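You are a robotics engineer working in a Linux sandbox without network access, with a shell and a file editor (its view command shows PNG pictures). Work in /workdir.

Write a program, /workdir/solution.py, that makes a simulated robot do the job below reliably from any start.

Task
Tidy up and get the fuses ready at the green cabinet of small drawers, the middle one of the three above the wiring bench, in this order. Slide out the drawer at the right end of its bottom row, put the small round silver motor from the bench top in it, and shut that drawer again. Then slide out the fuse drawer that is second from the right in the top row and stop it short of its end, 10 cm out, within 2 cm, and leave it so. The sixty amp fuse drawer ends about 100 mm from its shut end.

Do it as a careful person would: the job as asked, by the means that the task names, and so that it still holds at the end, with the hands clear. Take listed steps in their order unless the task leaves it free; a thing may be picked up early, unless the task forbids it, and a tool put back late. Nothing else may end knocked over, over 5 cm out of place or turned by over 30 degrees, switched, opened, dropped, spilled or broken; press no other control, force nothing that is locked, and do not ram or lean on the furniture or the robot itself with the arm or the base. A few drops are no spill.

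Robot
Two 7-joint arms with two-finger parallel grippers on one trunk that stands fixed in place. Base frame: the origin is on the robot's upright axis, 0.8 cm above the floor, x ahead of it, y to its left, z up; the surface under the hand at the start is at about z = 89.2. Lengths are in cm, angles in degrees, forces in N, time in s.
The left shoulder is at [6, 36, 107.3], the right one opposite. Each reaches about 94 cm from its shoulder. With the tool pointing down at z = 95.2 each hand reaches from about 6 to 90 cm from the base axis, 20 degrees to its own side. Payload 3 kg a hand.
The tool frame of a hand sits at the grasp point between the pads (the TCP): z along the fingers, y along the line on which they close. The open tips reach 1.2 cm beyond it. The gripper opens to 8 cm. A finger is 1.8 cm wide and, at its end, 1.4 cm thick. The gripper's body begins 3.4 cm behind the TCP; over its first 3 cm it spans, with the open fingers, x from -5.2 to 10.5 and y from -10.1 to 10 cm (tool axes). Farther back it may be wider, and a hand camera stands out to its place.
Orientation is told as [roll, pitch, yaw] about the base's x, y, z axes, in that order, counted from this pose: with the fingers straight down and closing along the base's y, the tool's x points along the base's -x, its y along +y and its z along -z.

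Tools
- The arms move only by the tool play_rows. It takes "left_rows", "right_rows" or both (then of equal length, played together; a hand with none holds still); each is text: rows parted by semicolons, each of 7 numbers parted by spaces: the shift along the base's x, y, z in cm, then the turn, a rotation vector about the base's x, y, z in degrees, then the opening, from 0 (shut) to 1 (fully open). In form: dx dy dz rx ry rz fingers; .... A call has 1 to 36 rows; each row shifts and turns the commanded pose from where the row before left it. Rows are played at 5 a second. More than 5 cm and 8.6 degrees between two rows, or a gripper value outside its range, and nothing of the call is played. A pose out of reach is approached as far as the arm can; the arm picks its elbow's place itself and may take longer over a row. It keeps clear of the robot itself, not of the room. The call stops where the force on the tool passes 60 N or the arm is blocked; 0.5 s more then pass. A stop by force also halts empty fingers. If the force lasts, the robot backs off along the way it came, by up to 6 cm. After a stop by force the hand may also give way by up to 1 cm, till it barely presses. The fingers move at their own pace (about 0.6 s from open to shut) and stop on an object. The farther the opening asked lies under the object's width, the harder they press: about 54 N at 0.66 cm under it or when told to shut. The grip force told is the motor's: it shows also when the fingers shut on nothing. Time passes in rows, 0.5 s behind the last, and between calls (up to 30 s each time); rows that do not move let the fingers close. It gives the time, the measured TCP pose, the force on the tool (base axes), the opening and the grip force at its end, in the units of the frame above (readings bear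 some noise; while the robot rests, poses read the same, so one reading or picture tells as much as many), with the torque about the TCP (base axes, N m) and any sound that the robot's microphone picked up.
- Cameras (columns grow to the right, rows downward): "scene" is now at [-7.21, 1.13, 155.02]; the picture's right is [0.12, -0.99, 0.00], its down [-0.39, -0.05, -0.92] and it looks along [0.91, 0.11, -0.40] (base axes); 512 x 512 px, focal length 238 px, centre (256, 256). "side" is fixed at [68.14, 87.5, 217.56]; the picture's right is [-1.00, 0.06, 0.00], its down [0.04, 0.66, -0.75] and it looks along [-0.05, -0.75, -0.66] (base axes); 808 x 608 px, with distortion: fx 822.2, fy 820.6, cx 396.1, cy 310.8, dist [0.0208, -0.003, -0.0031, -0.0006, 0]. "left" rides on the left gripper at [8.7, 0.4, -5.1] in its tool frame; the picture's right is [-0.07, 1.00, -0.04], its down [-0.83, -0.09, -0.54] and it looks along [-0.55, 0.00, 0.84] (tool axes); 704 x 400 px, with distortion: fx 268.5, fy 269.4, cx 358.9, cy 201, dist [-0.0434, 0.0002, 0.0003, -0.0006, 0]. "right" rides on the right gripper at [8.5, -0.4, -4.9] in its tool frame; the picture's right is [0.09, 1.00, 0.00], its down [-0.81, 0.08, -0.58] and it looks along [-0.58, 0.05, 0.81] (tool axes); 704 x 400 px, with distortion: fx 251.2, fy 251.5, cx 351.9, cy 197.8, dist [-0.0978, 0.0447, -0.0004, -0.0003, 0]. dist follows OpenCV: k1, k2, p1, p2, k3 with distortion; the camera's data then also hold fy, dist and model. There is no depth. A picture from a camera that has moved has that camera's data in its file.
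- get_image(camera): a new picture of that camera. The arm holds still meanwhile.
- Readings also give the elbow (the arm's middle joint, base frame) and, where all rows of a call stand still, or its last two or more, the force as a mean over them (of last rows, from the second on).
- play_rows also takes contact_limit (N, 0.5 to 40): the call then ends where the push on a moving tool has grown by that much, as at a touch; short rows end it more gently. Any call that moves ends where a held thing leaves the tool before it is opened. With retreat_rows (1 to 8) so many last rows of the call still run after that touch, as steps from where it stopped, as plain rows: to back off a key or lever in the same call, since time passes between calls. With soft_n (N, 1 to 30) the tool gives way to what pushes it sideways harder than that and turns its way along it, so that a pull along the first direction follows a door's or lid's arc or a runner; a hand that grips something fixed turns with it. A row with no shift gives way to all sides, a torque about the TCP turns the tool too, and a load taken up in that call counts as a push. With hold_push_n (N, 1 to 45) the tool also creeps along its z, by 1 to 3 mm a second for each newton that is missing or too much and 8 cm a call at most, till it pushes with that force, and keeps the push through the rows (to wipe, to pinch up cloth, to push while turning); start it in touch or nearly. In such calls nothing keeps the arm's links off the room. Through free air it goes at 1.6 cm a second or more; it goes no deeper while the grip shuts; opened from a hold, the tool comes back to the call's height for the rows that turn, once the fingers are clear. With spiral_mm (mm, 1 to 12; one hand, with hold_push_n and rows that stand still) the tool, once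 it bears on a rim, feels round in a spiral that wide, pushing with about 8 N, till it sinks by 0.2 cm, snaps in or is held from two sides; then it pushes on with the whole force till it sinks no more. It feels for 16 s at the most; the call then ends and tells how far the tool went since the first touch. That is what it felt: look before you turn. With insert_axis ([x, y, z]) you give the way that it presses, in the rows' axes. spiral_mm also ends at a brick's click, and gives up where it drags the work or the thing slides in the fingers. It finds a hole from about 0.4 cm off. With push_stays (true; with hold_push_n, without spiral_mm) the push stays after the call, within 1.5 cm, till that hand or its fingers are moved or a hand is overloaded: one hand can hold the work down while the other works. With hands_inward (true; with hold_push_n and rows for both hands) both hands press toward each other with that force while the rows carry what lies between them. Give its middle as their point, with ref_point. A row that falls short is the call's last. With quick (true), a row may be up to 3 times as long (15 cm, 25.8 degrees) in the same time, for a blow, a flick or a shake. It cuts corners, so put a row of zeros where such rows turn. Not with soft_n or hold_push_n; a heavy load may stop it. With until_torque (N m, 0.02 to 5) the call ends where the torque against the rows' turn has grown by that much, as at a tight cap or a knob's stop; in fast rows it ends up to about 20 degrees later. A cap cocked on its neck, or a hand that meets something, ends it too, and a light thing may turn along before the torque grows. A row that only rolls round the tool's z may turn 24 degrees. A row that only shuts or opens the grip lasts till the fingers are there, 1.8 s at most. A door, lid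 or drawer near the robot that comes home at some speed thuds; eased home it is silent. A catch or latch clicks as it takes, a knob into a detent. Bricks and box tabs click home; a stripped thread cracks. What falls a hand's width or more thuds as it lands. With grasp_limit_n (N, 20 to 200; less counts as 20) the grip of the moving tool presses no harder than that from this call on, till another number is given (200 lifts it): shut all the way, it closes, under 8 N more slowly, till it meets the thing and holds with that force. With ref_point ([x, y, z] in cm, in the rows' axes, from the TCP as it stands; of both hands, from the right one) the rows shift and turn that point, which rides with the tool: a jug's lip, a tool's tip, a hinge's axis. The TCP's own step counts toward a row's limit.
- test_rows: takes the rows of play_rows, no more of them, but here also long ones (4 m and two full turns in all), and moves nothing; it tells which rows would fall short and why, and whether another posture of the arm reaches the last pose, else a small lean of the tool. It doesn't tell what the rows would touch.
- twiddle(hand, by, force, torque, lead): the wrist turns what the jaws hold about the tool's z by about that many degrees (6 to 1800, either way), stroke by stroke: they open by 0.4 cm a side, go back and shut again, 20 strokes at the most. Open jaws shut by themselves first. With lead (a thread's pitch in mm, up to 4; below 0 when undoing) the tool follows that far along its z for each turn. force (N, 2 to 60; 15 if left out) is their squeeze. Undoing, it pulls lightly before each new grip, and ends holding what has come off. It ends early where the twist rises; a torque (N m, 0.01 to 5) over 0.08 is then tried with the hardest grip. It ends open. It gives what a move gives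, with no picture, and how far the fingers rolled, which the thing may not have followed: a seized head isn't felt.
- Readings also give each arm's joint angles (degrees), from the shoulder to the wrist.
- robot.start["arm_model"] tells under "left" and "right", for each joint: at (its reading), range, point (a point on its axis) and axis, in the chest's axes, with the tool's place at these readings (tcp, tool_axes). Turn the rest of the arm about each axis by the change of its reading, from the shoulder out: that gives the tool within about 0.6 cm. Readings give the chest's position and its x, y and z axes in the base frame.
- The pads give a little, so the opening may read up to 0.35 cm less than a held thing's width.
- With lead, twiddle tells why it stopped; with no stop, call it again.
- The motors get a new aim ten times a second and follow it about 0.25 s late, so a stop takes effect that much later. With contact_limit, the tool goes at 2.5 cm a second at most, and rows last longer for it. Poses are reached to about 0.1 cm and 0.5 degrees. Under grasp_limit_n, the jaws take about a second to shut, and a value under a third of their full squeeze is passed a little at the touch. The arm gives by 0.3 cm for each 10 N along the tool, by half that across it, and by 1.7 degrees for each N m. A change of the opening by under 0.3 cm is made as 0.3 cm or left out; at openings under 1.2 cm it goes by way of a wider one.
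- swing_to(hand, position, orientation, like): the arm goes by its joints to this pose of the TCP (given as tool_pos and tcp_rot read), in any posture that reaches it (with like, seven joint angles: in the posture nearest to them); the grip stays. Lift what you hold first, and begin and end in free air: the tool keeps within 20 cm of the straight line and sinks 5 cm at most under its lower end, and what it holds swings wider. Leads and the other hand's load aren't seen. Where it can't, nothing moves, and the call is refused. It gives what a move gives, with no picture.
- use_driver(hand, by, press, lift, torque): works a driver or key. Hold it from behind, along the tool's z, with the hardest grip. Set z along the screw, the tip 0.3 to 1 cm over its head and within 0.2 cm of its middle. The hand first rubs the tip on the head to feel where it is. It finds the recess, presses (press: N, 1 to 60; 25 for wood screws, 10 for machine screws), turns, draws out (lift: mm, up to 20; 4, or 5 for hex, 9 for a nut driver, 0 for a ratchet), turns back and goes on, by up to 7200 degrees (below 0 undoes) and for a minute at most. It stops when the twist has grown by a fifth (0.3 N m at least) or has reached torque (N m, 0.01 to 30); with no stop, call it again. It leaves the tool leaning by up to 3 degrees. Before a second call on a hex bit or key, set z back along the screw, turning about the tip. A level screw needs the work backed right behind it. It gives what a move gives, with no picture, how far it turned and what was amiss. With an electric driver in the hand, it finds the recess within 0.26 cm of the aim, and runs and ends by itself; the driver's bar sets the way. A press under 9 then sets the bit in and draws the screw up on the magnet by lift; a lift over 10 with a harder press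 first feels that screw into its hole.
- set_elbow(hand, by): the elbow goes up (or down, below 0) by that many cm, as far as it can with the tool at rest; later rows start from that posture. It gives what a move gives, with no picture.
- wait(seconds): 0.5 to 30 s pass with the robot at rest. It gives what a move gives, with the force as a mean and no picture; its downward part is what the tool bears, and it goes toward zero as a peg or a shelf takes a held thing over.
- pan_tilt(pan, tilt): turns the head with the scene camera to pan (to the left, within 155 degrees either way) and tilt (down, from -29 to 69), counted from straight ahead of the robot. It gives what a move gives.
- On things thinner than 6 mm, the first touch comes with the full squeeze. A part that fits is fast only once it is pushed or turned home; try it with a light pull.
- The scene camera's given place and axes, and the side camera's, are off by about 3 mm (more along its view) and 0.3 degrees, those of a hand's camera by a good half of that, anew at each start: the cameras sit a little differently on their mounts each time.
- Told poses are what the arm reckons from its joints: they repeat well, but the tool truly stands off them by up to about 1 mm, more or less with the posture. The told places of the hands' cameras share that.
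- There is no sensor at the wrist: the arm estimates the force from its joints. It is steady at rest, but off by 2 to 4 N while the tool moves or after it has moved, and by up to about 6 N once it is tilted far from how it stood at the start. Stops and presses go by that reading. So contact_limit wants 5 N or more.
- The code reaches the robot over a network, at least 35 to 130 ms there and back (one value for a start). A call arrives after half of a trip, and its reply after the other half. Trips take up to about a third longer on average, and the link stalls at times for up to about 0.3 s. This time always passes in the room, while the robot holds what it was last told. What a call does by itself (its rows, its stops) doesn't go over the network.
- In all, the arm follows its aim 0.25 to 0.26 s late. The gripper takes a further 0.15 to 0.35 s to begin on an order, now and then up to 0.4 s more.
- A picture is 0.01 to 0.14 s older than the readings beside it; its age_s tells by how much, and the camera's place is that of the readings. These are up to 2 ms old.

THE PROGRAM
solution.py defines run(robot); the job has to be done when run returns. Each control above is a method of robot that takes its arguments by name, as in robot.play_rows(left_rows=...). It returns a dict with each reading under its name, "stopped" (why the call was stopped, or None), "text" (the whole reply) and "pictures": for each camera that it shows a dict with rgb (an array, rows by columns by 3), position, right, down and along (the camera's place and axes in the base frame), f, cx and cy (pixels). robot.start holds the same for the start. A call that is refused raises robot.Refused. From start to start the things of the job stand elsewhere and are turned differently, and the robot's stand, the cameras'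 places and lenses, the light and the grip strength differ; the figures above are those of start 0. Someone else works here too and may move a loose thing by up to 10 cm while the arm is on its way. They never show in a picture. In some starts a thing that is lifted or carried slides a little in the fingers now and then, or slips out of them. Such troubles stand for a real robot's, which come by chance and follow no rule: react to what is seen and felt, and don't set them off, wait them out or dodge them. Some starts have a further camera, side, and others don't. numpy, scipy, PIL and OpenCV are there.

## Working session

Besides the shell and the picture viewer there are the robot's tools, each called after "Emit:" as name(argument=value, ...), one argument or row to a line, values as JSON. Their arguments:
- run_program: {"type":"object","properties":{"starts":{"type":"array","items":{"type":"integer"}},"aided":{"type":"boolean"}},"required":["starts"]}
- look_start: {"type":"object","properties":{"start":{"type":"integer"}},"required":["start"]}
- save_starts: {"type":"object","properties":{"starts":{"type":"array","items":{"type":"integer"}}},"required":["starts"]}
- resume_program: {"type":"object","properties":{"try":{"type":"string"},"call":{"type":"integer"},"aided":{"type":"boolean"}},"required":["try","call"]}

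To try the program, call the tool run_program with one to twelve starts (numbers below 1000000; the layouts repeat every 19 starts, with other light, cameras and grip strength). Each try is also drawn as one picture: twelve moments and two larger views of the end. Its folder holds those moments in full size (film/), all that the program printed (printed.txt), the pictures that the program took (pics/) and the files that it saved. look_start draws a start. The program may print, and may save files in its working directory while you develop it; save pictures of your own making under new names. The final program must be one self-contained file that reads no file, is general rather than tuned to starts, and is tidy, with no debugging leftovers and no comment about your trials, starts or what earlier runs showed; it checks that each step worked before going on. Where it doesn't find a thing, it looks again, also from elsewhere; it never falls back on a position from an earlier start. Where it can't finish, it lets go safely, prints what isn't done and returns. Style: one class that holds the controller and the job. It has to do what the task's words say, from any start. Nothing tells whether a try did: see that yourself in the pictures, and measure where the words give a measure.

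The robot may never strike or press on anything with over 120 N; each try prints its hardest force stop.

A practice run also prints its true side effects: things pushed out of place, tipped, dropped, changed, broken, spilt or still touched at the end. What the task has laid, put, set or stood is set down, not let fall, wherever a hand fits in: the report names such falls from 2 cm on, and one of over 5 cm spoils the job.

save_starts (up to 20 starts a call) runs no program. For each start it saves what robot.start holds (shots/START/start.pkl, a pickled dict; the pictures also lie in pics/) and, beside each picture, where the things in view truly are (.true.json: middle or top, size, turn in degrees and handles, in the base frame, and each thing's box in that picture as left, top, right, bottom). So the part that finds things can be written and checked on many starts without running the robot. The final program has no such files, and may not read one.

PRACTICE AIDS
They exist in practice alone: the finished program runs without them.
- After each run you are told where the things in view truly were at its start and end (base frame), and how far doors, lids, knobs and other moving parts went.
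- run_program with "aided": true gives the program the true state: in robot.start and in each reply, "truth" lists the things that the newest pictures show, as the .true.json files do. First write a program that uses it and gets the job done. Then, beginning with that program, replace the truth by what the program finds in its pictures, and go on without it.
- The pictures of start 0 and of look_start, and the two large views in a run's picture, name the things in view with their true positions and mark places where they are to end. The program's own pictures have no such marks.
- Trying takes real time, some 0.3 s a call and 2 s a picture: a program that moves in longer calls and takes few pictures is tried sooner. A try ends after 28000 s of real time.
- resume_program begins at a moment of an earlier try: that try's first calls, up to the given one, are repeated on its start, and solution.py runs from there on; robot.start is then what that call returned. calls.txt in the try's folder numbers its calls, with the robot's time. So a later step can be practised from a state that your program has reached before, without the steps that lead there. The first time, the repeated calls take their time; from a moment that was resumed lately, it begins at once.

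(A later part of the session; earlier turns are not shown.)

```bash
cd /workdir && cat solution.py
```

```text
"""Put the small motor away in its drawer, then set the sixty amp fuse drawer 10 cm out.

Lengths are in cm, angles in degrees, forces in N. Most places are given in the cabinet's frame:
its origin is the handle of the shut bottom right drawer, x runs into the cabinet, y to the left
and z up. The attitude of a hand is (heading, tilt, spin): it leans by tilt from straight down
toward the heading, and is spun about its fingers; at a spin of 180 its camera is on top.
"""
import contextlib
import itertools
from types import SimpleNamespace

import cv2
import numpy as np
from scipy import ndimage
from scipy.optimize import least_squares, minimize
from scipy.spatial.transform import Rotation

# The build of the cabinet; the parts of a drawer are counted from its handle.
COLUMNS, ROWS = 5, 4
PITCH_Y, PITCH_Z = 9.52, 6.2
FRONT_X, FRONT_HALF_WIDTH, FRONT_BOTTOM, FRONT_TOP = 1.8, 4.43, -1.6, 3.85
HANDLE_WIDTH, INSIDE_X, FLOOR_Z, TRAVEL = 2.2, 2.6, -1.4, 13.3
INWARD = np.array([1.0, 0, 0])

# The job; a drawer is (column from the right, row from the bottom).
MOTOR_DRAWER, FUSE_DRAWER = (0, 0), (1, ROWS - 1)
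MOTOR_DRAWER_OUT, FUSE_DRAWER_OUT = TRAVEL - 0.3, 10.0
MOTOR_RADIUS, MOTOR_LENGTH = 1.3, 3.0
PUSH_HOME = 0.6  # how far past its shut end a drawer is aimed
CLEAR_X = -22.0  # here a hand is clear of an open drawer

# The robot.
BASE = (0, 0, 0, 0)
SIDES = {"left": 1, "right": -1}
WRIST_UP, WRIST_BACK = 20.7, 8.8  # the wrist, from the TCP
ARM_LENGTH = 71.8  # from the shoulder to the wrist
OPEN, MOTOR_OPEN, HANDLE_OPEN = 8.0, 5.8, 4.8
PEERING, LEVEL, FACING = (0, 65, 180), (0, 90, 180), (0, 100, 180)
STOW_TILT = 25  # keeps a hand in the open drawer off the drawers above
MOST_ROWS, TURN_STEP = 36, 7
TOUCH, LIGHT_TOUCH = 10, 7


# Geometry and pictures. A frame is (x, y, z, yaw) in the base frame.

def grid(xs, ys, zs):
    """All points with these coordinates; an axis with one value is dropped."""
    return np.squeeze(np.stack(np.meshgrid(xs, ys, zs, indexing="ij"), axis=-1)).astype(float)


def turn(heading, tilt=0, spin=0):
    """The rotation that takes a hand from pointing straight down to this attitude."""
    return Rotation.from_euler("ZYZ", [heading, -tilt, -spin], degrees=True)


def to_base(frame, points):
    return np.asarray(points, float) @ turn(frame[3]).as_matrix().T + frame[:3]


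def from_base(frame, points):
    return (np.asarray(points, float) - frame[:3]) @ turn(frame[3]).as_matrix()


def blur(image, sigma):
    return cv2.GaussianBlur(image.astype(np.float32), (0, 0), sigma)


def correlation(a, b):
    a, b = a - a.mean(), b - b.mean()
    return float((a * b).sum() / (np.sqrt((a * a).sum() * (b * b).sum()) + 1e-9))


def view_of(picture, frame=BASE):
    """A picture with its camera in a frame. Colours are logarithms, so light only adds to them."""
    colour = np.log(np.asarray(picture["rgb"], np.float32) + 10)
    axes = np.array([picture[name] for name in ("right", "down", "along")], float)
    return SimpleNamespace(
        colour=colour, grey=colour.mean(axis=2),
        position=from_base(frame, picture["position"]), axes=axes @ turn(frame[3]).as_matrix(),
        lens=(picture["f"], picture.get("fy", picture["f"]), picture["cx"], picture["cy"]),
        dist=picture.get("dist", np.zeros(5)))


def project(view, points):
    """Columns and rows of points in a view, and whether the picture covers them."""
    local = (np.asarray(points, float) - view.position) @ view.axes.T
    depth = np.maximum(local[..., 2], 1e-3)
    x, y = local[..., 0] / depth, local[..., 1] / depth
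    (fx, fy, cx, cy), (k1, k2, p1, p2, k3) = view.lens, view.dist
    r2 = np.minimum(x * x + y * y, 3.0)
    radial = 1 + r2 * (k1 + r2 * (k2 + r2 * k3))
    u = fx * (x * radial + 2 * p1 * x * y + p2 * (r2 + 2 * x * x)) + cx
    v = fy * (y * radial + 2 * p2 * x * y + p1 * (r2 + 2 * y * y)) + cy
    height, width = view.grey.shape
    seen = (r2 < 3.0) & (u >= 0) & (u <= width - 1) & (v >= 0) & (v <= height - 1)
    return np.clip(u, 0, width - 1), np.clip(v, 0, height - 1), seen


def sample(view, image, points):
    """What an image of this view shows at a 2-D array of points, and which are covered."""
    u, v, seen = project(view, points)
    return cv2.remap(image, u.astype(np.float32), v.astype(np.float32), cv2.INTER_LINEAR), seen


# Seeing the cabinet.

def handle_of(drawer, out=0.0):
    """Where the handle of a drawer is when that stands this far out."""
    return np.array([-out, drawer[0] * PITCH_Y, drawer[1] * PITCH_Z])


def spot_cabinets(view):
    """Rough frames of the cabinets within the arms' reach in a head picture, the best first."""
    ys = np.arange(-FRONT_HALF_WIDTH - 1.2, (COLUMNS - 1) * PITCH_Y + FRONT_HALF_WIDTH + 1.3, 0.1)
    zs = np.arange(FRONT_BOTTOM - 1.2, (ROWS - 1) * PITCH_Z + FRONT_TOP + 1.3, 0.1)
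    across = sum(abs(ys - y) < FRONT_HALF_WIDTH for y in np.arange(COLUMNS) * PITCH_Y)
    up = sum((zs > FRONT_BOTTOM + z) & (zs < FRONT_TOP + z) for z in np.arange(ROWS) * PITCH_Z)
    pattern = blur(np.outer(across, up), 2.5)[::4, ::4].copy()
    paleness = view.colour.min(axis=2)
    plane = grid(FRONT_X, np.arange(-50, 95, 0.4), np.arange(115, 170, 0.4))
    matches = []
    for distance, yaw in itertools.product(range(62, 98), range(-18, 19, 2)):
        wall = (distance, 0, 0, yaw)
        image, _ = sample(view, paleness, to_base(wall, plane))
        scores = cv2.matchTemplate(image - blur(image, 8), pattern, cv2.TM_CCOEFF_NORMED)
        corner = plane[np.unravel_index(scores.argmax(), scores.shape)]
        origin = to_base(wall, corner - (FRONT_X, ys[0], zs[0]))
        matches.append((scores.max(), np.append(origin, yaw)))
    found = []
    for score, frame in sorted(matches, key=lambda match: -match[0]):
        if score > 0.35 and all(abs(frame[1] - other[1]) > 45 for other in found):
            found.append(frame)
    return found


def front_edges(view, frame, reach):
    """Where the drawer fronts are seen to end: (eye, seen point, axis, value it should have)."""
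    offsets = np.arange(-reach - 0.3, reach + 0.3, 0.05)
    middle = np.array([FRONT_X, 0, (FRONT_TOP + FRONT_BOTTOM) / 2])
    half = np.array([0, FRONT_HALF_WIDTH, (FRONT_TOP - FRONT_BOTTOM) / 2])
    edges = []
    for *drawer, axis, side in itertools.product(range(COLUMNS), range(ROWS), (1, 2), (-1, 1)):
        outward, along = side * np.eye(3)[axis], np.eye(3)[3 - axis]
        centre = handle_of(drawer) + middle + outward * half
        line = centre + np.linspace(-0.85, 0.85, 30)[:, None] * along * half
        strip = to_base(frame, line + offsets[:, None, None] * outward)
        patch, seen = sample(view, view.grey, strip)
        profile = np.exp(np.percentile(patch, 60, axis=1))
        fall = -ndimage.gaussian_filter1d(profile / profile.max(), 1.5, order=1)[6:-6]
        if seen.all() and fall.max() > 0.02:
            point = to_base(frame, centre + offsets[6 + fall.argmax()] * outward)
            edges.append((view.position, point, axis, centre[axis]))
    return edges


def fit_cabinet(views, frame):
    """Fit the grid of drawer fronts to close views in the base frame. Gives its frame, or None."""
    def misfit(trial, eyes, points, axes, values):
        eyes, points = from_base(trial, eyes), from_base(trial, points)
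        hits = eyes + (points - eyes) * ((FRONT_X - eyes[:, :1]) / (points[:, :1] - eyes[:, :1]))
        return hits[np.arange(len(hits)), axes] - values

    for reach in (2.0, 1.2, 0.6, 0.4):
        edges = [edge for view in views for edge in front_edges(view, frame, reach)]
        if len(edges) < 60:
            return None
        fit = least_squares(misfit, frame, loss="cauchy", f_scale=reach / 4,
                            args=[np.array(column) for column in zip(*edges)])
        frame = fit.x
    return frame if np.mean(abs(fit.fun) < 0.2) > 0.6 else None


def rim_is_green(views):
    """Whether the cabinet's green rim runs above, below and to the right of the fitted grid."""
    def colour_at(points):
        samples = [sample(view, view.colour, points)[0] for view in views]
        return np.median(np.reshape(samples, (-1, 3)), axis=0)

    ys, zs = np.linspace(0, 2 * PITCH_Y, 30), np.linspace(PITCH_Z, ROWS * PITCH_Z - 4, 30)
    rim = np.array([0.5, 0.7, 0.9])
    strips = [grid(FRONT_X + 0.4, -FRONT_HALF_WIDTH - rim, zs),
              grid(FRONT_X + 0.4, ys + PITCH_Y, FRONT_BOTTOM - rim),
              grid(FRONT_X + 0.4, ys, (ROWS - 1) * PITCH_Z + FRONT_TOP + rim)]
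    tints = [colour_at(strip) - colour_at(grid(FRONT_X, ys, zs)) for strip in strips]
    return all(green - max(red, blue) > 0.015 for red, green, blue in tints)


def drawer_out(views, drawer):
    """How far a drawer stands out, by the depth at which two views agree on its label, or None."""
    def agreement(out):
        points = label + handle_of(drawer, out)
        patches, seen = zip(*(sample(view, view.grey, points) for view in views))
        strokes = [ndimage.gaussian_filter(patch, 1.5, order=(1, 0)) for patch in patches]
        return correlation(*strokes) if np.all(seen) else -1

    label = grid(FRONT_X, np.arange(-3.9, 3.9, 0.06), np.arange(1.8, 3.4, 0.06))
    best = max(np.arange(-1, TRAVEL + 1.5, 0.04), key=agreement)
    return float(best) if agreement(best) > 0.5 else None


def drawer_edges(view, half_width):
    """The strength of the edges in a band along the open motor drawer, with the x of its rows."""
    xs = INSIDE_X - MOTOR_DRAWER_OUT + np.arange(0.8, 10, 0.06)
    ys = np.arange(-half_width, half_width, 0.06)
    patch, _ = sample(view, view.grey, grid(xs, ys, FLOOR_Z + 1.5))
    return xs, ndimage.gaussian_gradient_magnitude(patch, 2)


def free_spot(view):
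    """The x of the barest place for the motor in the open drawer, the front being preferred."""
    def clutter(depth):
        return np.percentile(edges[abs(xs - front - depth) < 1.8], 97) * depth

    xs, edges = drawer_edges(view, 2.2)
    front = INSIDE_X - MOTOR_DRAWER_OUT
    return front + min(np.arange(2.8, 8, 0.5), key=clutter)


def something_added(before, after):
    """Whether outlines show in the drawer where it was bare before."""
    (_, old), (_, new) = drawer_edges(before, 3.2), drawer_edges(after, 3.2)
    share = np.mean(new > 1.5 * ndimage.maximum_filter(old, 15) + 0.004)
    return share > 0.025


# Seeing the bench.

def bench_height(views):
    """The height at which two views agree on the bench top, or None."""
    def agreement(z, step=0.15):
        points = grid(x + np.arange(0, 40, step), y + np.arange(-20, 20, step), z)
        (a, seen_a), (b, seen_b) = (sample(view, blur(view.grey, 1.5), points) for view in views)
        a, b = a - blur(a, 6), b - blur(b, 6)
        local = blur(a * b, 8) / np.sqrt(blur(a * a, 8) * blur(b * b, 8) + 1e-12)
        return np.mean(np.maximum(local, 0) ** 2 * (seen_a & seen_b))

    x, y, _ = np.mean([view.position for view in views], axis=0)
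    rough = max(np.arange(-50, -30, 0.5), key=lambda z: agreement(z, step=0.25))
    height = max(rough + np.arange(-0.6, 0.6, 0.05), key=agreement)
    return float(height) if agreement(height) > 1.6 * agreement(height - 3) else None


def redness(view, bench):
    """How much redder than the green bench top each pixel is; all that stands on it is."""
    image = blur(view.colour[..., 0] - view.colour[..., 1], 1.0)
    top, seen = sample(view, image, grid(np.arange(-55, 12), np.arange(-50, 60), bench))
    return image - np.float32(np.percentile(top[seen], 30))


def patch_filters(step):
    """Filters that each compare an eighth of a motor-sized patch with what lies around it."""
    x, y = np.meshgrid(*[np.arange(-18, 19) * step] * 2)
    out = np.hypot(x, y) / MOTOR_RADIUS
    for middle in np.arange(0, 2 * np.pi, np.pi / 4):
        sector = np.cos(np.arctan2(y, x) - middle) > np.cos(np.pi / 7)
        inside, outside = sector & (out > 0.35) & (out < 0.8), sector & (out > 1.35) & (out < 1.75)
        yield (inside / inside.sum() - outside / outside.sum()).astype(np.float32)


def lone_patches(views, bench):
    """Places just over the bench where most views show a thing of the motor's size, best first."""
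    step, heights = 0.125, bench + np.arange(1.8, 3, 0.5)
    points = grid(np.arange(-52, 12, step), np.arange(-45, 50, step), heights)
    contrasts = []
    for view in views:
        image = np.minimum(redness(view, bench), 0.2)
        layers = [sample(view, image, layer) for layer in np.moveaxis(points, 2, 0)]
        tops, seen = (np.dstack(part) for part in zip(*layers))
        sectors = [cv2.filter2D(tops, -1, kernel) for kernel in patch_filters(step)]
        contrasts.append(np.sort(sectors, axis=0)[:3].mean(axis=0) * seen)
    scores = np.median(contrasts, axis=0)
    while scores.max() > 0.045:
        place = points[np.unravel_index(scores.argmax(), scores.shape)]
        yield place
        scores[np.linalg.norm(points - place, axis=-1) < 3] = 0


def is_silver(views, bench, place):
    """Whether the thing at a place glints and has no strong colour."""
    points = place + grid(np.arange(-4, 4, 0.1), np.arange(-4, 4, 0.1), 0)
    out = np.linalg.norm(points - place, axis=-1) / MOTOR_RADIUS
    looks = []
    for view in views:
        grey, seen = sample(view, view.grey, points)
        red, _ = sample(view, redness(view, bench), points)
        if seen[out < 1.25].all():
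            glint = np.percentile(grey[out < 1.25], 98) - np.median(grey)
            looks.append((glint, red[out < 0.7].mean()))
    glint, tint = np.median(looks or [(0, 0)], axis=0)
    return glint > 0.25 and tint < 0.4


def motor_picture(eye, points, middle, axis, radius):
    """How much of the room, rather than of the bench, a shiny cylinder mirrors along these rays."""
    rays = (points - eye) / np.linalg.norm(points - eye, axis=-1, keepdims=True)
    start_along, rays_along = (eye - middle) @ axis, rays @ axis + 1e-9
    start, across = eye - middle - start_along * axis, rays - rays_along[..., None] * axis
    a, b, c = np.sum(across ** 2, axis=-1) + 1e-9, across @ start, start @ start - radius ** 2
    root = np.sqrt(np.maximum(b * b - a * c, 0))
    side_in, side_out = (-b - root) / a, (-b + root) / a
    ends = [(half * MOTOR_LENGTH - start_along) / rays_along for half in (-0.5, 0.5)]
    end_in, end_out = np.sort(ends, axis=0)
    hit = np.maximum(side_in, end_in) < np.minimum(side_out, end_out)
    side_normals = (start + side_in[..., None] * across) / radius
    normals = np.where((side_in > end_in)[..., None], side_normals, axis)
    rise = rays[..., 2] - 2 * np.sum(rays * normals, axis=-1) * normals[..., 2]
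    return blur(hit * np.clip(0.6 + 0.8 * rise, 0, 1), 1.3)


def likeness(views, bench, place):
    """A function that tells how well a motor near this place, by its pose, matches the views."""
    def match(middle, radius, heading):
        axis = np.array([0, 0, 1]) if heading is None else turn(heading).apply(INWARD)
        scores = [correlation(motor_picture(eye, points, middle, axis, radius)[usable], red[usable])
< truncated lines 315-445 >
...s None else 1.9))
    gates = itertools.product({-20, -24, min(x, -20)}, y + np.array([0, -4, 4, -8, 8]))
    ways = [np.array([(*gate, bench + 22), (*gate, bench + 7), (x, y, bench + 7), grasp])
            for gate in gates]
    headings = np.sign(shoulder[1]) * np.arange(-110, 70, 10)
    attitudes = filter(allowed, itertools.product(headings, (5, 15, 25), [0]))
    plan = min(itertools.product(attitudes, ways), key=cost, default=None)
    return plan if plan and gaps(*plan).min() > -2 else None


class CabinetJob:
    """Controls one hand at a time and does the job. A step that fails raises RuntimeError."""

    def __init__(self, robot):
        self.robot = robot
        self.readings = robot.start
        self.shoulders = {hand: np.add(robot.start["chest position"], arm["point"][0])
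                          for hand, arm in robot.start["arm_model"].items() if hand in SIDES}
        self.frame = BASE
        self.hand = "left"
        self.opening = OPEN
        self.head_picture = None
        self.pick_plan = None

    # The controller.

    def reading(self, name):
        return np.array(self.readings[f"{self.hand}_{name}"], float)

    def place(self):
        """Where the hand's TCP is, in the cabinet's frame."""
        return from_base(self.frame, self.reading("tool_pos"))

    def shoulder(self, hand):
        return from_base(self.frame, self.shoulders[hand])

    def nearest_hand(self, drawer):
        return min(SIDES, key=lambda hand: np.linalg.norm(self.shoulder(hand) - handle_of(drawer)))

    def leaning(self, place, least):
        """The attitude that leans toward the cabinet just enough for the arm to reach a place."""
        to_shoulder = self.shoulder(self.hand) - place
        attitudes = [(0, tilt, 0) for tilt in range(least, 51)]
        return next((one for one in attitudes if spare_reach(one, to_shoulder) > 1), attitudes[-1])

    def play(self, place, attitude=None, step=4.0, **options):
        """Head straight for a pose, by this step in each row, till something stops the hand."""
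        shift = to_base(self.frame, place) - self.reading("tool_pos")
        now = Rotation.from_euler("xyz", self.reading("tcp_rot"), degrees=True)
        goal = now if attitude is None else turn(self.frame[3]) * turn(*attitude)
        twist = (goal * now.inv()).as_rotvec(degrees=True)
        count = 1 + int(max(np.linalg.norm(shift) / step, np.linalg.norm(twist) / TURN_STEP))
        row = " ".join(f"{n:.4f}" for n in (*shift / count, *twist / count, self.opening / OPEN))
        for played in range(0, count, MOST_ROWS):
            rows = ";".join([row] * min(MOST_ROWS, count - played))
            self.readings = self.robot.play_rows(**{f"{self.hand}_rows": rows}, **options)
            if self.readings["stopped"]:
                return

    def move(self, place, attitude=None, step=4.0, slack=1.0):
        """Go straight to a pose. A motor that slips from the fingers only interrupts that."""
        self.play(place, attitude, step)
        if self.readings["stopped"] and self.opening == 0 and not self.holds_motor():
            self.play(place, attitude, step)
        if np.linalg.norm(self.place() - place) > slack:
            raise RuntimeError(f"the {self.hand} hand was held up on its way")

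    def creep_along(self, corners):
        """Go slowly from corner to corner till the hand touches. Gives how many were passed."""
        for passed, corner in enumerate(corners):
            self.play(corner, contact_limit=TOUCH)
            if np.linalg.norm(self.place() - corner) > 1:
                return passed
        return len(corners)

    def grip(self, opening, **options):
        """Drive the fingers to an opening, and give the one that they reach."""
        self.opening = opening
        self.play(self.place(), **options)
        return float(self.reading("gripper_width"))

    def holds_motor(self):
        return self.opening == 0 and abs(self.reading("gripper_width") - 2 * MOTOR_RADIUS) < 0.8

    def picture(self, camera):
        """A picture, taken once the robot has come to rest."""
        self.readings = self.robot.wait(seconds=0.5)
        return self.robot.get_image(camera=camera)["pictures"][camera]

    def look(self, places, attitude=None):
        """Take a picture with the hand's camera from about each of these places."""
        pictures = []
        for place in places:
            self.move(place, attitude, slack=5)
            pictures.append(self.picture(self.hand))
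        return pictures

    def views(self, pictures):
        return [view_of(picture, self.frame) for picture in pictures]

    def park(self):
        """Take the hand, which points down, out to its own side."""
        place = from_base(self.frame, (46, 50 * SIDES[self.hand], 126))
        self.move(place, (-self.frame[3], 0, 0))

    def back_off(self):
        """Draw the hand straight back from the cabinet, till it is clear of an open drawer."""
        x, y, z = self.place()
        self.move((min(x, CLEAR_X), y, z), step=3)

    def turn_hand(self, up):
        """Turn the hand up to face the cabinet with its camera on top, or down again.

        It is done with the arm across the body, where the wrist need not straighten out.
        """
        side = SIDES[self.hand]
        attitudes = [(0, 30, 0), (0, 80, 70 * side), FACING]
        self.back_off()
        for attitude in attitudes if up else attitudes[::-1]:
            self.move((CLEAR_X - 2, 2 - 6 * side, 8), attitude, slack=3)

    # The cabinet and its drawers.

    def find_cabinet(self):
        """Clear the head's view, spot the cabinets, and check them till one is the green one."""
        for hand in SIDES:
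            self.hand = hand
            self.park()
        for pan in (5, 25, -20):
            self.readings = self.robot.pan_tilt(pan=pan, tilt=20)
            self.head_picture = self.picture("scene")
            for frame in spot_cabinets(view_of(self.head_picture)):
                if self.confirm_cabinet(frame):
                    return
                self.turn_hand(up=False)
                self.park()
        raise RuntimeError("the green cabinet is not to be seen")

    def confirm_cabinet(self, rough_frame):
        """Look at a cabinet from near by; if it is the green one, keep its exact frame."""
        self.frame = rough_frame
        self.hand = self.nearest_hand(MOTOR_DRAWER)
        self.turn_hand(up=True)
        for x, z in ((CLEAR_X, 12), (CLEAR_X - 4, 9)):
            pictures = self.look([(x, 2, z), (x, 18, z)], (0, 105, 180))
            frame = fit_cabinet([view_of(picture) for picture in pictures], rough_frame)
            if frame is not None and rim_is_green([view_of(shot, frame) for shot in pictures]):
                self.frame = frame
                return True
        return False

    def measure(self, drawer):
        """How far a drawer stands out."""
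        self.opening = OPEN
        for side, rise in ((4, 0), (3, -2), (5, 2)):
            places = handle_of(drawer) + grid(CLEAR_X, (side, -side), rise)
            out = drawer_out(self.views(self.look(places, FACING)), drawer)
            if out is not None:
                return out
        raise RuntimeError("the drawer's front is not to be seen")

    def set_drawer(self, drawer, target):
        """Slide a drawer till it is seen to stand this far out, more firmly if it sticks."""
        out = self.measure(drawer)
        for force in (15, 15, 30, 40):
            self.slide(drawer, out, target, force)
            out = self.measure(drawer)
            if abs(out - target) < 0.6:
                return out
        raise RuntimeError(f"the drawer stays {out:.1f} cm out")

    def slide(self, drawer, out, target, force):
        """Take a drawer by its handle, move it, easing it over the last bit, and let go."""
        handle = handle_of(drawer, out)
        self.opening = HANDLE_OPEN
        self.move(handle - 5 * INWARD, FACING if drawer[1] > 0 else LEVEL, step=3)
        self.play(handle, step=0.5, contact_limit=TOUCH)
        if abs(self.grip(0, soft_n=5) - HANDLE_WIDTH) < 0.5:
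            stroke = out - target
            end = self.place()[0] + stroke + (PUSH_HOME if target == 0 else 0)
            if abs(stroke) > 1:
                self.play(self.place() + (stroke - np.sign(stroke)) * INWARD, step=0.8, soft_n=5)
            self.play((end, *self.place()[1:]), step=0.1, contact_limit=force)
        self.grip(HANDLE_OPEN)
        self.move(self.place() - 5 * INWARD, step=2)

    def look_into_drawer(self):
        """A view down into the open motor drawer."""
        self.opening = OPEN
        self.move((CLEAR_X, 0, 8), PEERING)
        view, = self.views(self.look([(-12, 0, 8)]))
        self.back_off()
        return view

    # The motor.

    def survey(self):
        """Search the bench for the motor. Gives it, the bench's height and the clearance map."""
        self.opening = OPEN
        side = SIDES[self.hand]
        circuit = np.array([(-32, 18 * side, -8), (-32, -12 * side, -8),
                            (-26, -10 * side, -18), (-26, 10 * side, -18)])
        for back, across, tilt in ((0, 4, -10), (8, 4 - 3 * side, -10), (0, 4 + 8 * side, 15)):
            views = self.views(self.look(circuit + (-back, across, back / 2), (0, tilt, 0)))
            bench = bench_height(views[2:])
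            motor = None if bench is None else find_motor(views, bench)
            if motor is not None:
                return motor, bench, clearance_map(views + self.views([self.head_picture]), bench)
        raise RuntimeError("the motor is not to be seen on the bench")

    def pick_motor(self):
        """Find the motor and lift it clear of the bench; if it moves or slips, look anew."""
        blocked = []
        for _ in range(6):
            motor, bench, clearance = self.survey()
            self.pick_plan = plan_pick(motor, bench, clearance, self.shoulder(self.hand), blocked)
            if self.pick_plan is None:
                raise RuntimeError("the motor is out of reach")
            attitude, way = self.pick_plan
            self.opening = MOTOR_OPEN
            self.move(way[0], attitude)
            passed = self.creep_along(way[1:3])
            if passed < 2 or not self.grasp(motor, bench, way[3]):
                blocked.append(attitude[0])
            for corner in way[passed::-1]:
                self.move(corner, step=1.5)
            if self.holds_motor():
                return
        raise RuntimeError("the motor cannot be got hold of")

    def grasp(self, motor, bench, place):
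        """If the motor is still below the hand, take it. Gives False if something is in the way."""
        view, = self.views([self.picture(self.hand)])
        shift = motor_shift(view, bench, motor)
        if shift is not None:
            self.play(place + shift, step=0.3, contact_limit=TOUCH)
            if self.place()[2] > place[2] + 0.5:
                return False
            self.grip(0)
            if not self.holds_motor():
                self.grip(OPEN)
        return True

    def stow_motor(self, spot):
        """Carry the motor round the drawer's front and set it down inside, unless it is lost.

        On the way up it is kept as upright as the arm's reach allows.
        """
        (_, tilt, _), way = self.pick_plan
        x, y, z = way[0]
        rise = [(place, tilt) for place in grid(min(x, CLEAR_X), y, (z, -4, 7.8))]
        above, inside, floor = grid(spot, 0, (7.8, 2.6, -0.5))
        for place, least in (*rise, (above, STOW_TILT)):
            if self.holds_motor():
                self.move(place, self.leaning(place, least), step=2.5)
        if self.holds_motor():
            self.play(inside, self.leaning(inside, STOW_TILT), step=0.4, contact_limit=TOUCH)
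            if not self.readings["stopped"]:
                self.set_down(floor)
            self.move(above, self.leaning(above, STOW_TILT), step=1)
        self.back_off()
        if self.holds_motor():
            raise RuntimeError("something in the drawer is in the motor's way")
        self.pick_plan = None

    def set_down(self, below):
        """Lower the motor toward a place till it touches down, and open the fingers a little."""
        width = float(self.reading("gripper_width"))
        self.play(below, step=0.15, contact_limit=LIGHT_TOUCH)
        self.grip(width + 0.7)

    # The job.

    def put_motor_away(self):
        """Fetch the motor and stow it, till it is seen in the drawer."""
        before = self.look_into_drawer()
        for _ in range(5):
            self.turn_hand(up=False)
            self.pick_motor()
            self.stow_motor(free_spot(before))
            self.turn_hand(up=True)
            if something_added(before, self.look_into_drawer()):
                return
        raise RuntimeError("the motor does not arrive in the drawer")

    def set_fuse_drawer(self):
        """Slide the fuse drawer out, with the other hand if that reaches it better."""
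        hand = self.nearest_hand(FUSE_DRAWER)
        if hand != self.hand:
            self.turn_hand(up=False)
            self.park()
            self.hand = hand
            self.turn_hand(up=True)
        out = self.set_drawer(FUSE_DRAWER, FUSE_DRAWER_OUT)
        print(f"The motor is put away, and the fuse drawer stands {out:.1f} cm out.")

    def let_go(self):
        """Free the hand: a held motor goes back onto the bench along the way that it came."""
        if self.pick_plan and self.holds_motor():
            attitude, way = self.pick_plan
            x, y, z = self.place()
            if z > way[0][2] - 1:
                self.creep_along(grid(min(x, CLEAR_X), y, (z, way[0][2])))
                self.play(way[0], attitude, contact_limit=TOUCH)
            self.creep_along(way[1:3])
            self.set_down((*self.place()[:2], way[3][2] - 1))
            self.creep_along([self.place() + (0, 0, 5), way[1], way[0]])
        else:
            self.grip(max(self.opening, HANDLE_OPEN))
            self.creep_along([self.place() - 5 * INWARD])

    def run(self):
        """Do the steps in their order; if one fails, tell what is left and let go."""
        steps = {"find the green cabinet": self.find_cabinet,
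                 "open the motor drawer": lambda: self.set_drawer(MOTOR_DRAWER, MOTOR_DRAWER_OUT),
                 "put the motor in it": self.put_motor_away,
                 "shut the motor drawer": lambda: self.set_drawer(MOTOR_DRAWER, 0),
                 "slide out the fuse drawer": self.set_fuse_drawer}
        for done, step in enumerate(steps.values()):
            try:
                step()
            except (RuntimeError, self.robot.Refused) as trouble:
                print(f"Stopped: {trouble}. Not done: {', '.join(list(steps)[done:])}.")
                with contextlib.suppress(self.robot.Refused):
                    self.let_go()
                return


def run(robot):
    CabinetJob(robot).run()
```

```bash
cd /workdir && sed -n 305,452p solution.py
```

```text
    normals = np.where((side_in > end_in)[..., None], side_normals, axis)
    rise = rays[..., 2] - 2 * np.sum(rays * normals, axis=-1) * normals[..., 2]
    return blur(hit * np.clip(0.6 + 0.8 * rise, 0, 1), 1.3)


def likeness(views, bench, place):
    """A function that tells how well a motor near this place, by its pose, matches the views."""
    def match(middle, radius, heading):
        axis = np.array([0, 0, 1]) if heading is None else turn(heading).apply(INWARD)
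        scores = [correlation(motor_picture(eye, points, middle, axis, radius)[usable], red[usable])
                  for eye, red, usable in patches]
        oddness = (radius - MOTOR_RADIUS) ** 2 + 0.1 * (middle[2] - bench - MOTOR_RADIUS) ** 2
        return np.mean(scores or [0]) - 0.5 * oddness

    wide = place + grid(np.arange(-8, 8, 0.1), np.arange(-8, 8, 0.1), 0)
    inner = np.s_[52:-52, 52:-52]
    points, patches = wide[inner], []
    for view in views:
        red, seen = sample(view, redness(view, bench), wide)
        other_things = ndimage.grey_opening(red, size=45) > 0.075
        usable = (seen & ~other_things)[inner]
        if usable.mean() > 0.5:
            patches.append((view.position, np.maximum(red[inner], 0.03), usable))
    return match


def maximise(function, start, steps):
    """The best value that a function takes near a start, and where."""
    simplex = start + np.vstack([np.zeros(len(steps)), np.diag(steps)])
    best = minimize(lambda x: -function(x), start, method="Nelder-Mead",
                    options={"initial_simplex": simplex, "xatol": 0.03, "fatol": 0.001})
    return -best.fun, best.x


def fit_motor(views, bench, place):
    """The motor's middle and radius and, if it lies on its side, its heading; or None."""
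    match = likeness(views, bench, place)
    start = np.array([*place[:2], bench + MOTOR_RADIUS, MOTOR_RADIUS])
    steps = [0.4, 0.4, 0.4, -0.15]
    standing, upright = maximise(lambda p: match(p[:3], p[3], None), start, steps)
    heading = max(range(-90, 90, 10), key=lambda angle: match(start[:3], start[3], angle))
    lying, level = maximise(lambda p: match(p[:3], *p[3:]), np.append(start, heading), steps + [10])
    if max(standing, lying) < 0.75:
        return None
    *middle, radius, heading = level if lying > standing else (*upright, None)
    return SimpleNamespace(middle=np.array(middle), radius=radius, heading=heading)


def find_motor(views, bench):
    """The first lone silver thing on the bench that has the motor's shape, or None."""
    places = (place for place in lone_patches(views, bench) if is_silver(views, bench, place))
    return next(filter(None, (fit_motor(views, bench, place) for place in places)), None)


def motor_shift(view, bench, motor):
    """How far a close view shows the motor off its place, or None if it has gone from there."""
    def match_at(shift):
        return match(motor.middle + (*shift, 0), motor.radius, motor.heading)

    match = likeness([view], bench, motor.middle + (0, 0, 1))
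    start = max(itertools.product(np.arange(-1.5, 1.6, 0.5), repeat=2), key=match_at)
    score, shift = maximise(match_at, np.array(start), [0.2, 0.2])
    return np.append(shift, 0) if score > 0.7 and np.linalg.norm(shift) < 1.2 else None


def clearance_map(views, bench):
    """A function that tells how far points are from the cabinet and from things on the bench.

    Space counts as free wherever some view sees the bare bench top through it.
    """
    points = grid(np.arange(-60, 13), np.arange(-60, 70), bench + np.arange(50))
    x, y, z = np.moveaxis(points, -1, 0)
    solid = z < bench + 18
    for view in views:
        bare = ndimage.binary_erosion(abs(redness(view, bench)) < 0.075, iterations=2)
        u, v, seen = project(view, points)
        solid &= ~(seen & bare[np.rint(v).astype(int), np.rint(u).astype(int)])
    footprints = ndimage.binary_opening(solid[..., 0], np.ones((4, 4)))
    overhangs = ndimage.binary_dilation(footprints, iterations=3)
    solid &= np.where(z < bench + 4, footprints[..., None], overhangs[..., None])
    open_drawer = (x > -TRAVEL - 1) & (abs(y) < FRONT_HALF_WIDTH + 1) & (z < FRONT_TOP + 0.5)
    solid |= (z > FRONT_BOTTOM - 0.5) & (open_drawer | (x > -1))
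    distance = ndimage.distance_transform_edt(~solid) - ndimage.distance_transform_edt(solid)
    return lambda places: ndimage.map_coordinates(
        distance, np.moveaxis(places - points[0, 0, 0], -1, 0), order=1, mode="nearest")


# Planning the way to the motor.

def wrist_of(attitude, to_shoulder):
    """Where the wrist is, counted from the TCP."""
    up = turn(*attitude).apply((0, 0, 1))
    back = to_shoulder - up * (up @ to_shoulder)
    return WRIST_UP * up + WRIST_BACK * back / np.linalg.norm(back)


def spare_reach(attitude, to_shoulder):
    """How much farther the arm could stretch."""
    return ARM_LENGTH - np.linalg.norm(to_shoulder - wrist_of(attitude, to_shoulder))


def arm_balls(attitude, to_shoulder):
    """Middles, counted from the TCP, and radii of balls that stand for a hand and its forearm."""
    lean, wrist = turn(*attitude), wrist_of(attitude, to_shoulder)
    span = to_shoulder - wrist
    elbow = wrist + span / 2 + (0, 0, np.sqrt(ARM_LENGTH ** 2 - span @ span) / 2)
    parts = {"fingers": (lean.apply(grid(0, (-3.6, 0, 3.6), 0.5)), 1.0),
             "body": (lean.apply(grid(0, np.linspace(-8, 8, 9), 5.5)), 2.6),
             "camera": (lean.apply(grid((-9.5, 3.5), 0, 6)), 2.0),
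             "neck": (lean.apply(grid(0, 0, (13, 19, 25))), 4.8),
             "forearm": (np.linspace(wrist, elbow, 5), 5.5)}.values()
    return np.vstack([balls for balls, _ in parts]), np.hstack([[r] * len(b) for b, r in parts])


def plan_pick(motor, bench, clearance, shoulder, blocked):
    """The clearest way to the motor: down in front of the open drawer, in below it, and down.

    Gives the hand's attitude and the four corners of the way, or None if there is no way.
    Headings like the blocked ones are left out.
    """
    def askew(heading):
        return 0 if motor.heading is None else abs((heading - motor.heading + 45) % 90 - 45)

    def allowed(attitude):
        untried = all(abs(attitude[0] - heading) > 25 for heading in blocked)
        return untried and askew(attitude[0]) < 30 and spare_reach(attitude, shoulder - grasp) > 1

    def gaps(attitude, way):
        balls, radii = arm_balls(attitude, shoulder - grasp)
        places = np.linspace(way[:-1], way[1:], 7).reshape(-1, 1, 3)
        return clearance(places + balls).min(axis=0) - radii

    def cost(plan):
        (heading, tilt, _), way = plan
        crowding = np.sum(np.maximum(3 - gaps(*plan), 0) ** 3)
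        oddness = 0.03 * abs(heading) + 0.3 * abs(tilt - 15) + 0.03 * askew(heading) ** 2
        open_ground = min(10, *clearance(way[1:2] - (0, 0, 5)))
        return crowding + oddness + 0.1 * np.linalg.norm(way[1] - way[2]) - 0.3 * open_ground

    x, y, _ = motor.middle
    grasp = (x, y, bench + (2.45 if motor.heading is None else 1.9))
    gates = itertools.product({-20, -24, min(x, -20)}, y + np.array([0, -4, 4, -8, 8]))
    ways = [np.array([(*gate, bench + 22), (*gate, bench + 7), (x, y, bench + 7), grasp])
            for gate in gates]
    headings = np.sign(shoulder[1]) * np.arange(-110, 70, 10)
    attitudes = filter(allowed, itertools.product(headings, (5, 15, 25), [0]))
    plan = min(itertools.product(attitudes, ways), key=cost, default=None)
    return plan if plan and gaps(*plan).min() > -2 else None
```

View /workdir/runs/016_start2008/film.png

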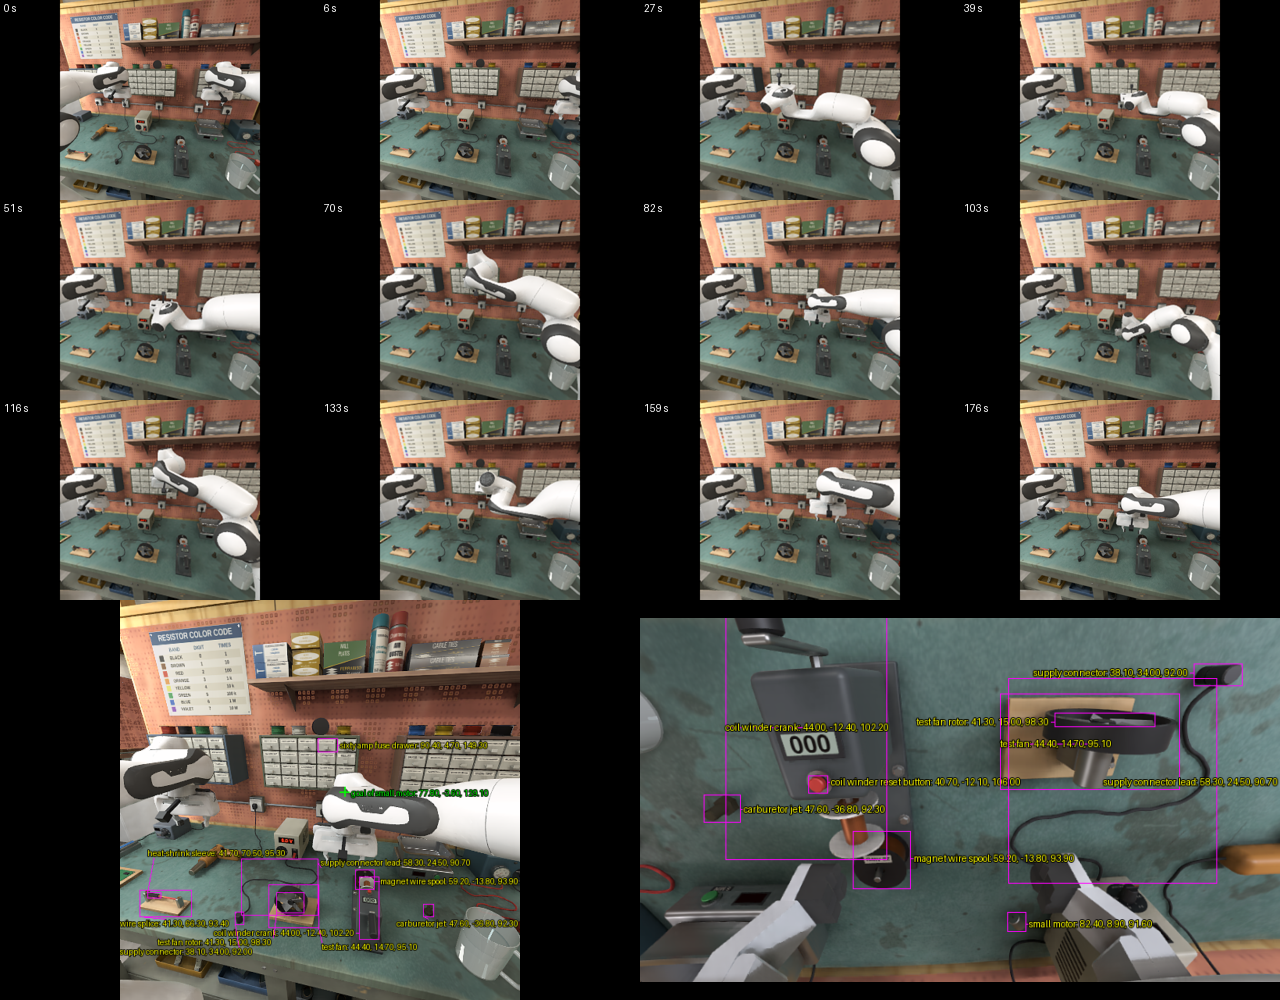

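```bash
cd /workdir; ls dev; cat build.sh; cat dev/hook_slip.py
```

```text
cam.py
e1.py
e2.py
e3.py
hook_ends.py
hook_lie.py
hook_slip.py
hook_tight.py
kin.py
lib.py
#!/bin/sh
# build.sh dev [extra.py] | final
if [ "$1" = final ]; then cat src/*.py | grep -v '#DEV' > solution.py; else cat src/*.py $2 > solution.py; fi
python -c "import ast;ast.parse(open('solution.py').read())"

CNT={'pick':0}
class Sab(CabinetJob):
    def move(self,place,attitude=None,**k):
        super().move(place,attitude,**k)
        if self.holds_motor() and self.pick_plan and abs(place[2]+4)<0.01 and CNT['pick']<2:
            CNT['pick']+=1; self.grip(self.reading('gripper_width')+0.5); self.grip(0); log('DROP',self.place())
def run(robot): Sab(robot).run()
```

```bash
cd /workdir && for s in 2007 2009; do echo == $s; awk '{printf "%s:%s%s ", $1, $2, ($4=="play_rows"?"":"("substr($4,1,1)")")}' runs/016_start$s/calls.txt | cut -c400-1700; echo; ls runs/016_start$s/pics/*.png | xargs -n1 basename | tr '\n' ' '; echo; done; cat src/g_job.py | grep -n "DEV" 
```

```text
== 2007
46:69.1(g) 47:72.0 48:73.1(w) 49:73.1(g) 50:75.0 51:76.1(w) 52:76.1(g) 53:78.6 54:79.6(w) 55:79.7(g) 56:85.2 57:91.8 58:93.2 59:94.2(w) 60:94.3(g) 61:95.1 62:96.0 63:98.8 64:100.7 65:101.7(w) 66:101.8(g) 67:103.9 68:105.0(w) 69:105.0(g) 70:106.1 71:107.2(w) 72:107.2(g) 73:109.5 74:110.5(w) 75:110.6(g) 76:117.4 77:124.0 78:127.5 79:128.6(w) 80:128.6(g) 81:132.4 82:134.0 83:135.2 84:136.9 85:139.8 86:140.6 87:144.0 88:145.1(w) 89:145.1(g) 90:147.4 91:148.4(w) 92:148.5(g) 93:149.6 94:150.7(w) 95:150.7(g) 96:152.4 97:153.5(w) 98:153.5(g) 99:159.6 100:166.2 101:169.0 102:170.0(w) 103:170.0(g) 104:174.0 105:175.7 106:177.0 107:178.3 108:181.1 109:184.6 110:186.4 111:188.1 112:190.1 113:193.2 114:195.3 115:196.4 116:198.2 117:199.8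 118:200.6 119:201.5 120:204.5 121:208.2 122:209.7 123:210.9 124:211.9(w) 125:211.9(g) 126:213.5 127:215.2 128:216.2(w) 129:216.2(g) 130:217.3 131:218.4(w) 132:218.4(g) 133:219.5 134:222.2 135:223.9 136:227.4 137:231.9 138:233.3 139:234.6 140:236.4 141:237.4(w) 142:237.4(g) 143:238.6 144:239.6(w) 145:239.7(g) 146:241.9 147:242.9(w) 148:243.0(g) 149:243.9 150:244.9(w) 151:245.0(g) 152:247.0 153:249.6 154:251.2 155:254.2 156:258.1 157:260.1 158:261.2 159:262.1 160:263.2(w) 161:263.2(g) 162:264.2 163:265.2(w) 164:265.2(g) 

000_left.png 000_right.png 000_scene.png 000_side.png 006_scene.png 015_left.png 019_left.png 022_left.png 026_left.png 039_left.png 042_left.png 047_left.png 057_left.png 061_left.png 064_left.png 068_left.png 075_left.png 082_left.png 086_left.png 089_left.png 093_left.png 100_left.png 111_left.png 115_left.png 118_left.png 121_left.png 128_left.png 154_left.png 158_left.png 161_left.png 173_left.png 176_left.png 179_left.png 182_left.png 194_left.png 197_left.png 
== 2009
46:67.2(g) 47:69.4 48:70.5(w) 49:70.5(g) 50:71.8 51:72.9(w) 52:73.0(g) 53:74.8 54:75.8(w) 55:75.9(g) 56:81.1 57:87.7 58:90.7 59:91.8(w) 60:91.9(g) 61:95.8 62:97.5 63:98.9 64:100.5 65:102.5 66:103.7 67:106.3 68:107.3(w) 69:107.4(g) 70:110.4 71:111.5(w) 72:111.6(g) 73:113.7 74:114.8(w) 75:114.8(g) 76:117.4 77:118.5(w) 78:118.6(g) 79:123.4 80:130.8 81:132.1 82:133.2(w) 83:133.2(g) 84:137.3 85:138.5 86:139.9 87:140.9 88:143.7 89:145.5 90:147.3 91:148.9 92:151.2 93:154.6 94:158.1 95:159.2 96:161.2 97:163.0 98:163.8 99:165.0 100:168.0 101:171.8 102:173.6 103:174.8 104:175.8(w) 105:175.9(g) 106:177.5 107:179.1 108:180.2(w) 109:180.3(g) 110:181.3 111:182.4(w) 112:182.4(g) 113:183.6 114:186.4 115:188.1 116:191.9 117:195.6 118:196.8 119:198.1 120:200.4 121:201.5(w) 122:201.6(g) 123:203.4 124:204.5(w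) 125:204.6(g) 126:206.3 127:207.7 128:211.5 129:214.5 130:218.2 131:219.1 132:223.9 133:227.8 134:231.7 135:233.4 136:234.5(w) 137:234.6(g) 138:236.0 139:237.1(w) 140:237.2(g) 141:239.3 142:241.9 143:243.8 144:246.8 145:249.4 146:250.6 147:251.8 148:253.2 149:254.2(w) 150:254.3(g) 151:255.3 152:256.4(w) 153:256.5(g) 

000_left.png 000_right.png 000_scene.png 000_side.png 006_scene.png 015_right.png 018_right.png 022_right.png 026_right.png 038_right.png 042_right.png 047_right.png 057_right.png 060_right.png 064_right.png 067_right.png 074_right.png 085_right.png 089_right.png 092_right.png 096_right.png 102_right.png 128_right.png 133_right.png 136_right.png 148_right.png 151_right.png 165_left.png 169_left.png 180_left.png 183_left.png 
49:            self.note("play", place, attitude)  #DEV
53:    def note(self, tag, place, attitude): log(tag, self.hand[0], self.readings["clock"], self.place(), attitude or "", "err", np.linalg.norm(self.place() - place), "F", self.reading("wrist_force"), "w", self.reading("gripper_width"), "q", self.reading("joint angles").astype(int), "e", self.reading("elbow").astype(int), (self.readings["stopped"] or "")[:100])  #DEV
82:        import pickle; o = self.robot.get_image(camera=camera); self.n = getattr(self, "n", 0) + 1; o["frame"] = self.frame; pickle.dump(o, open(f"v{self.n}.pkl", "wb")); log("PIC", self.n); return o["pictures"][camera]  #DEV
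201:            log("bench", bench)  #DEV
```

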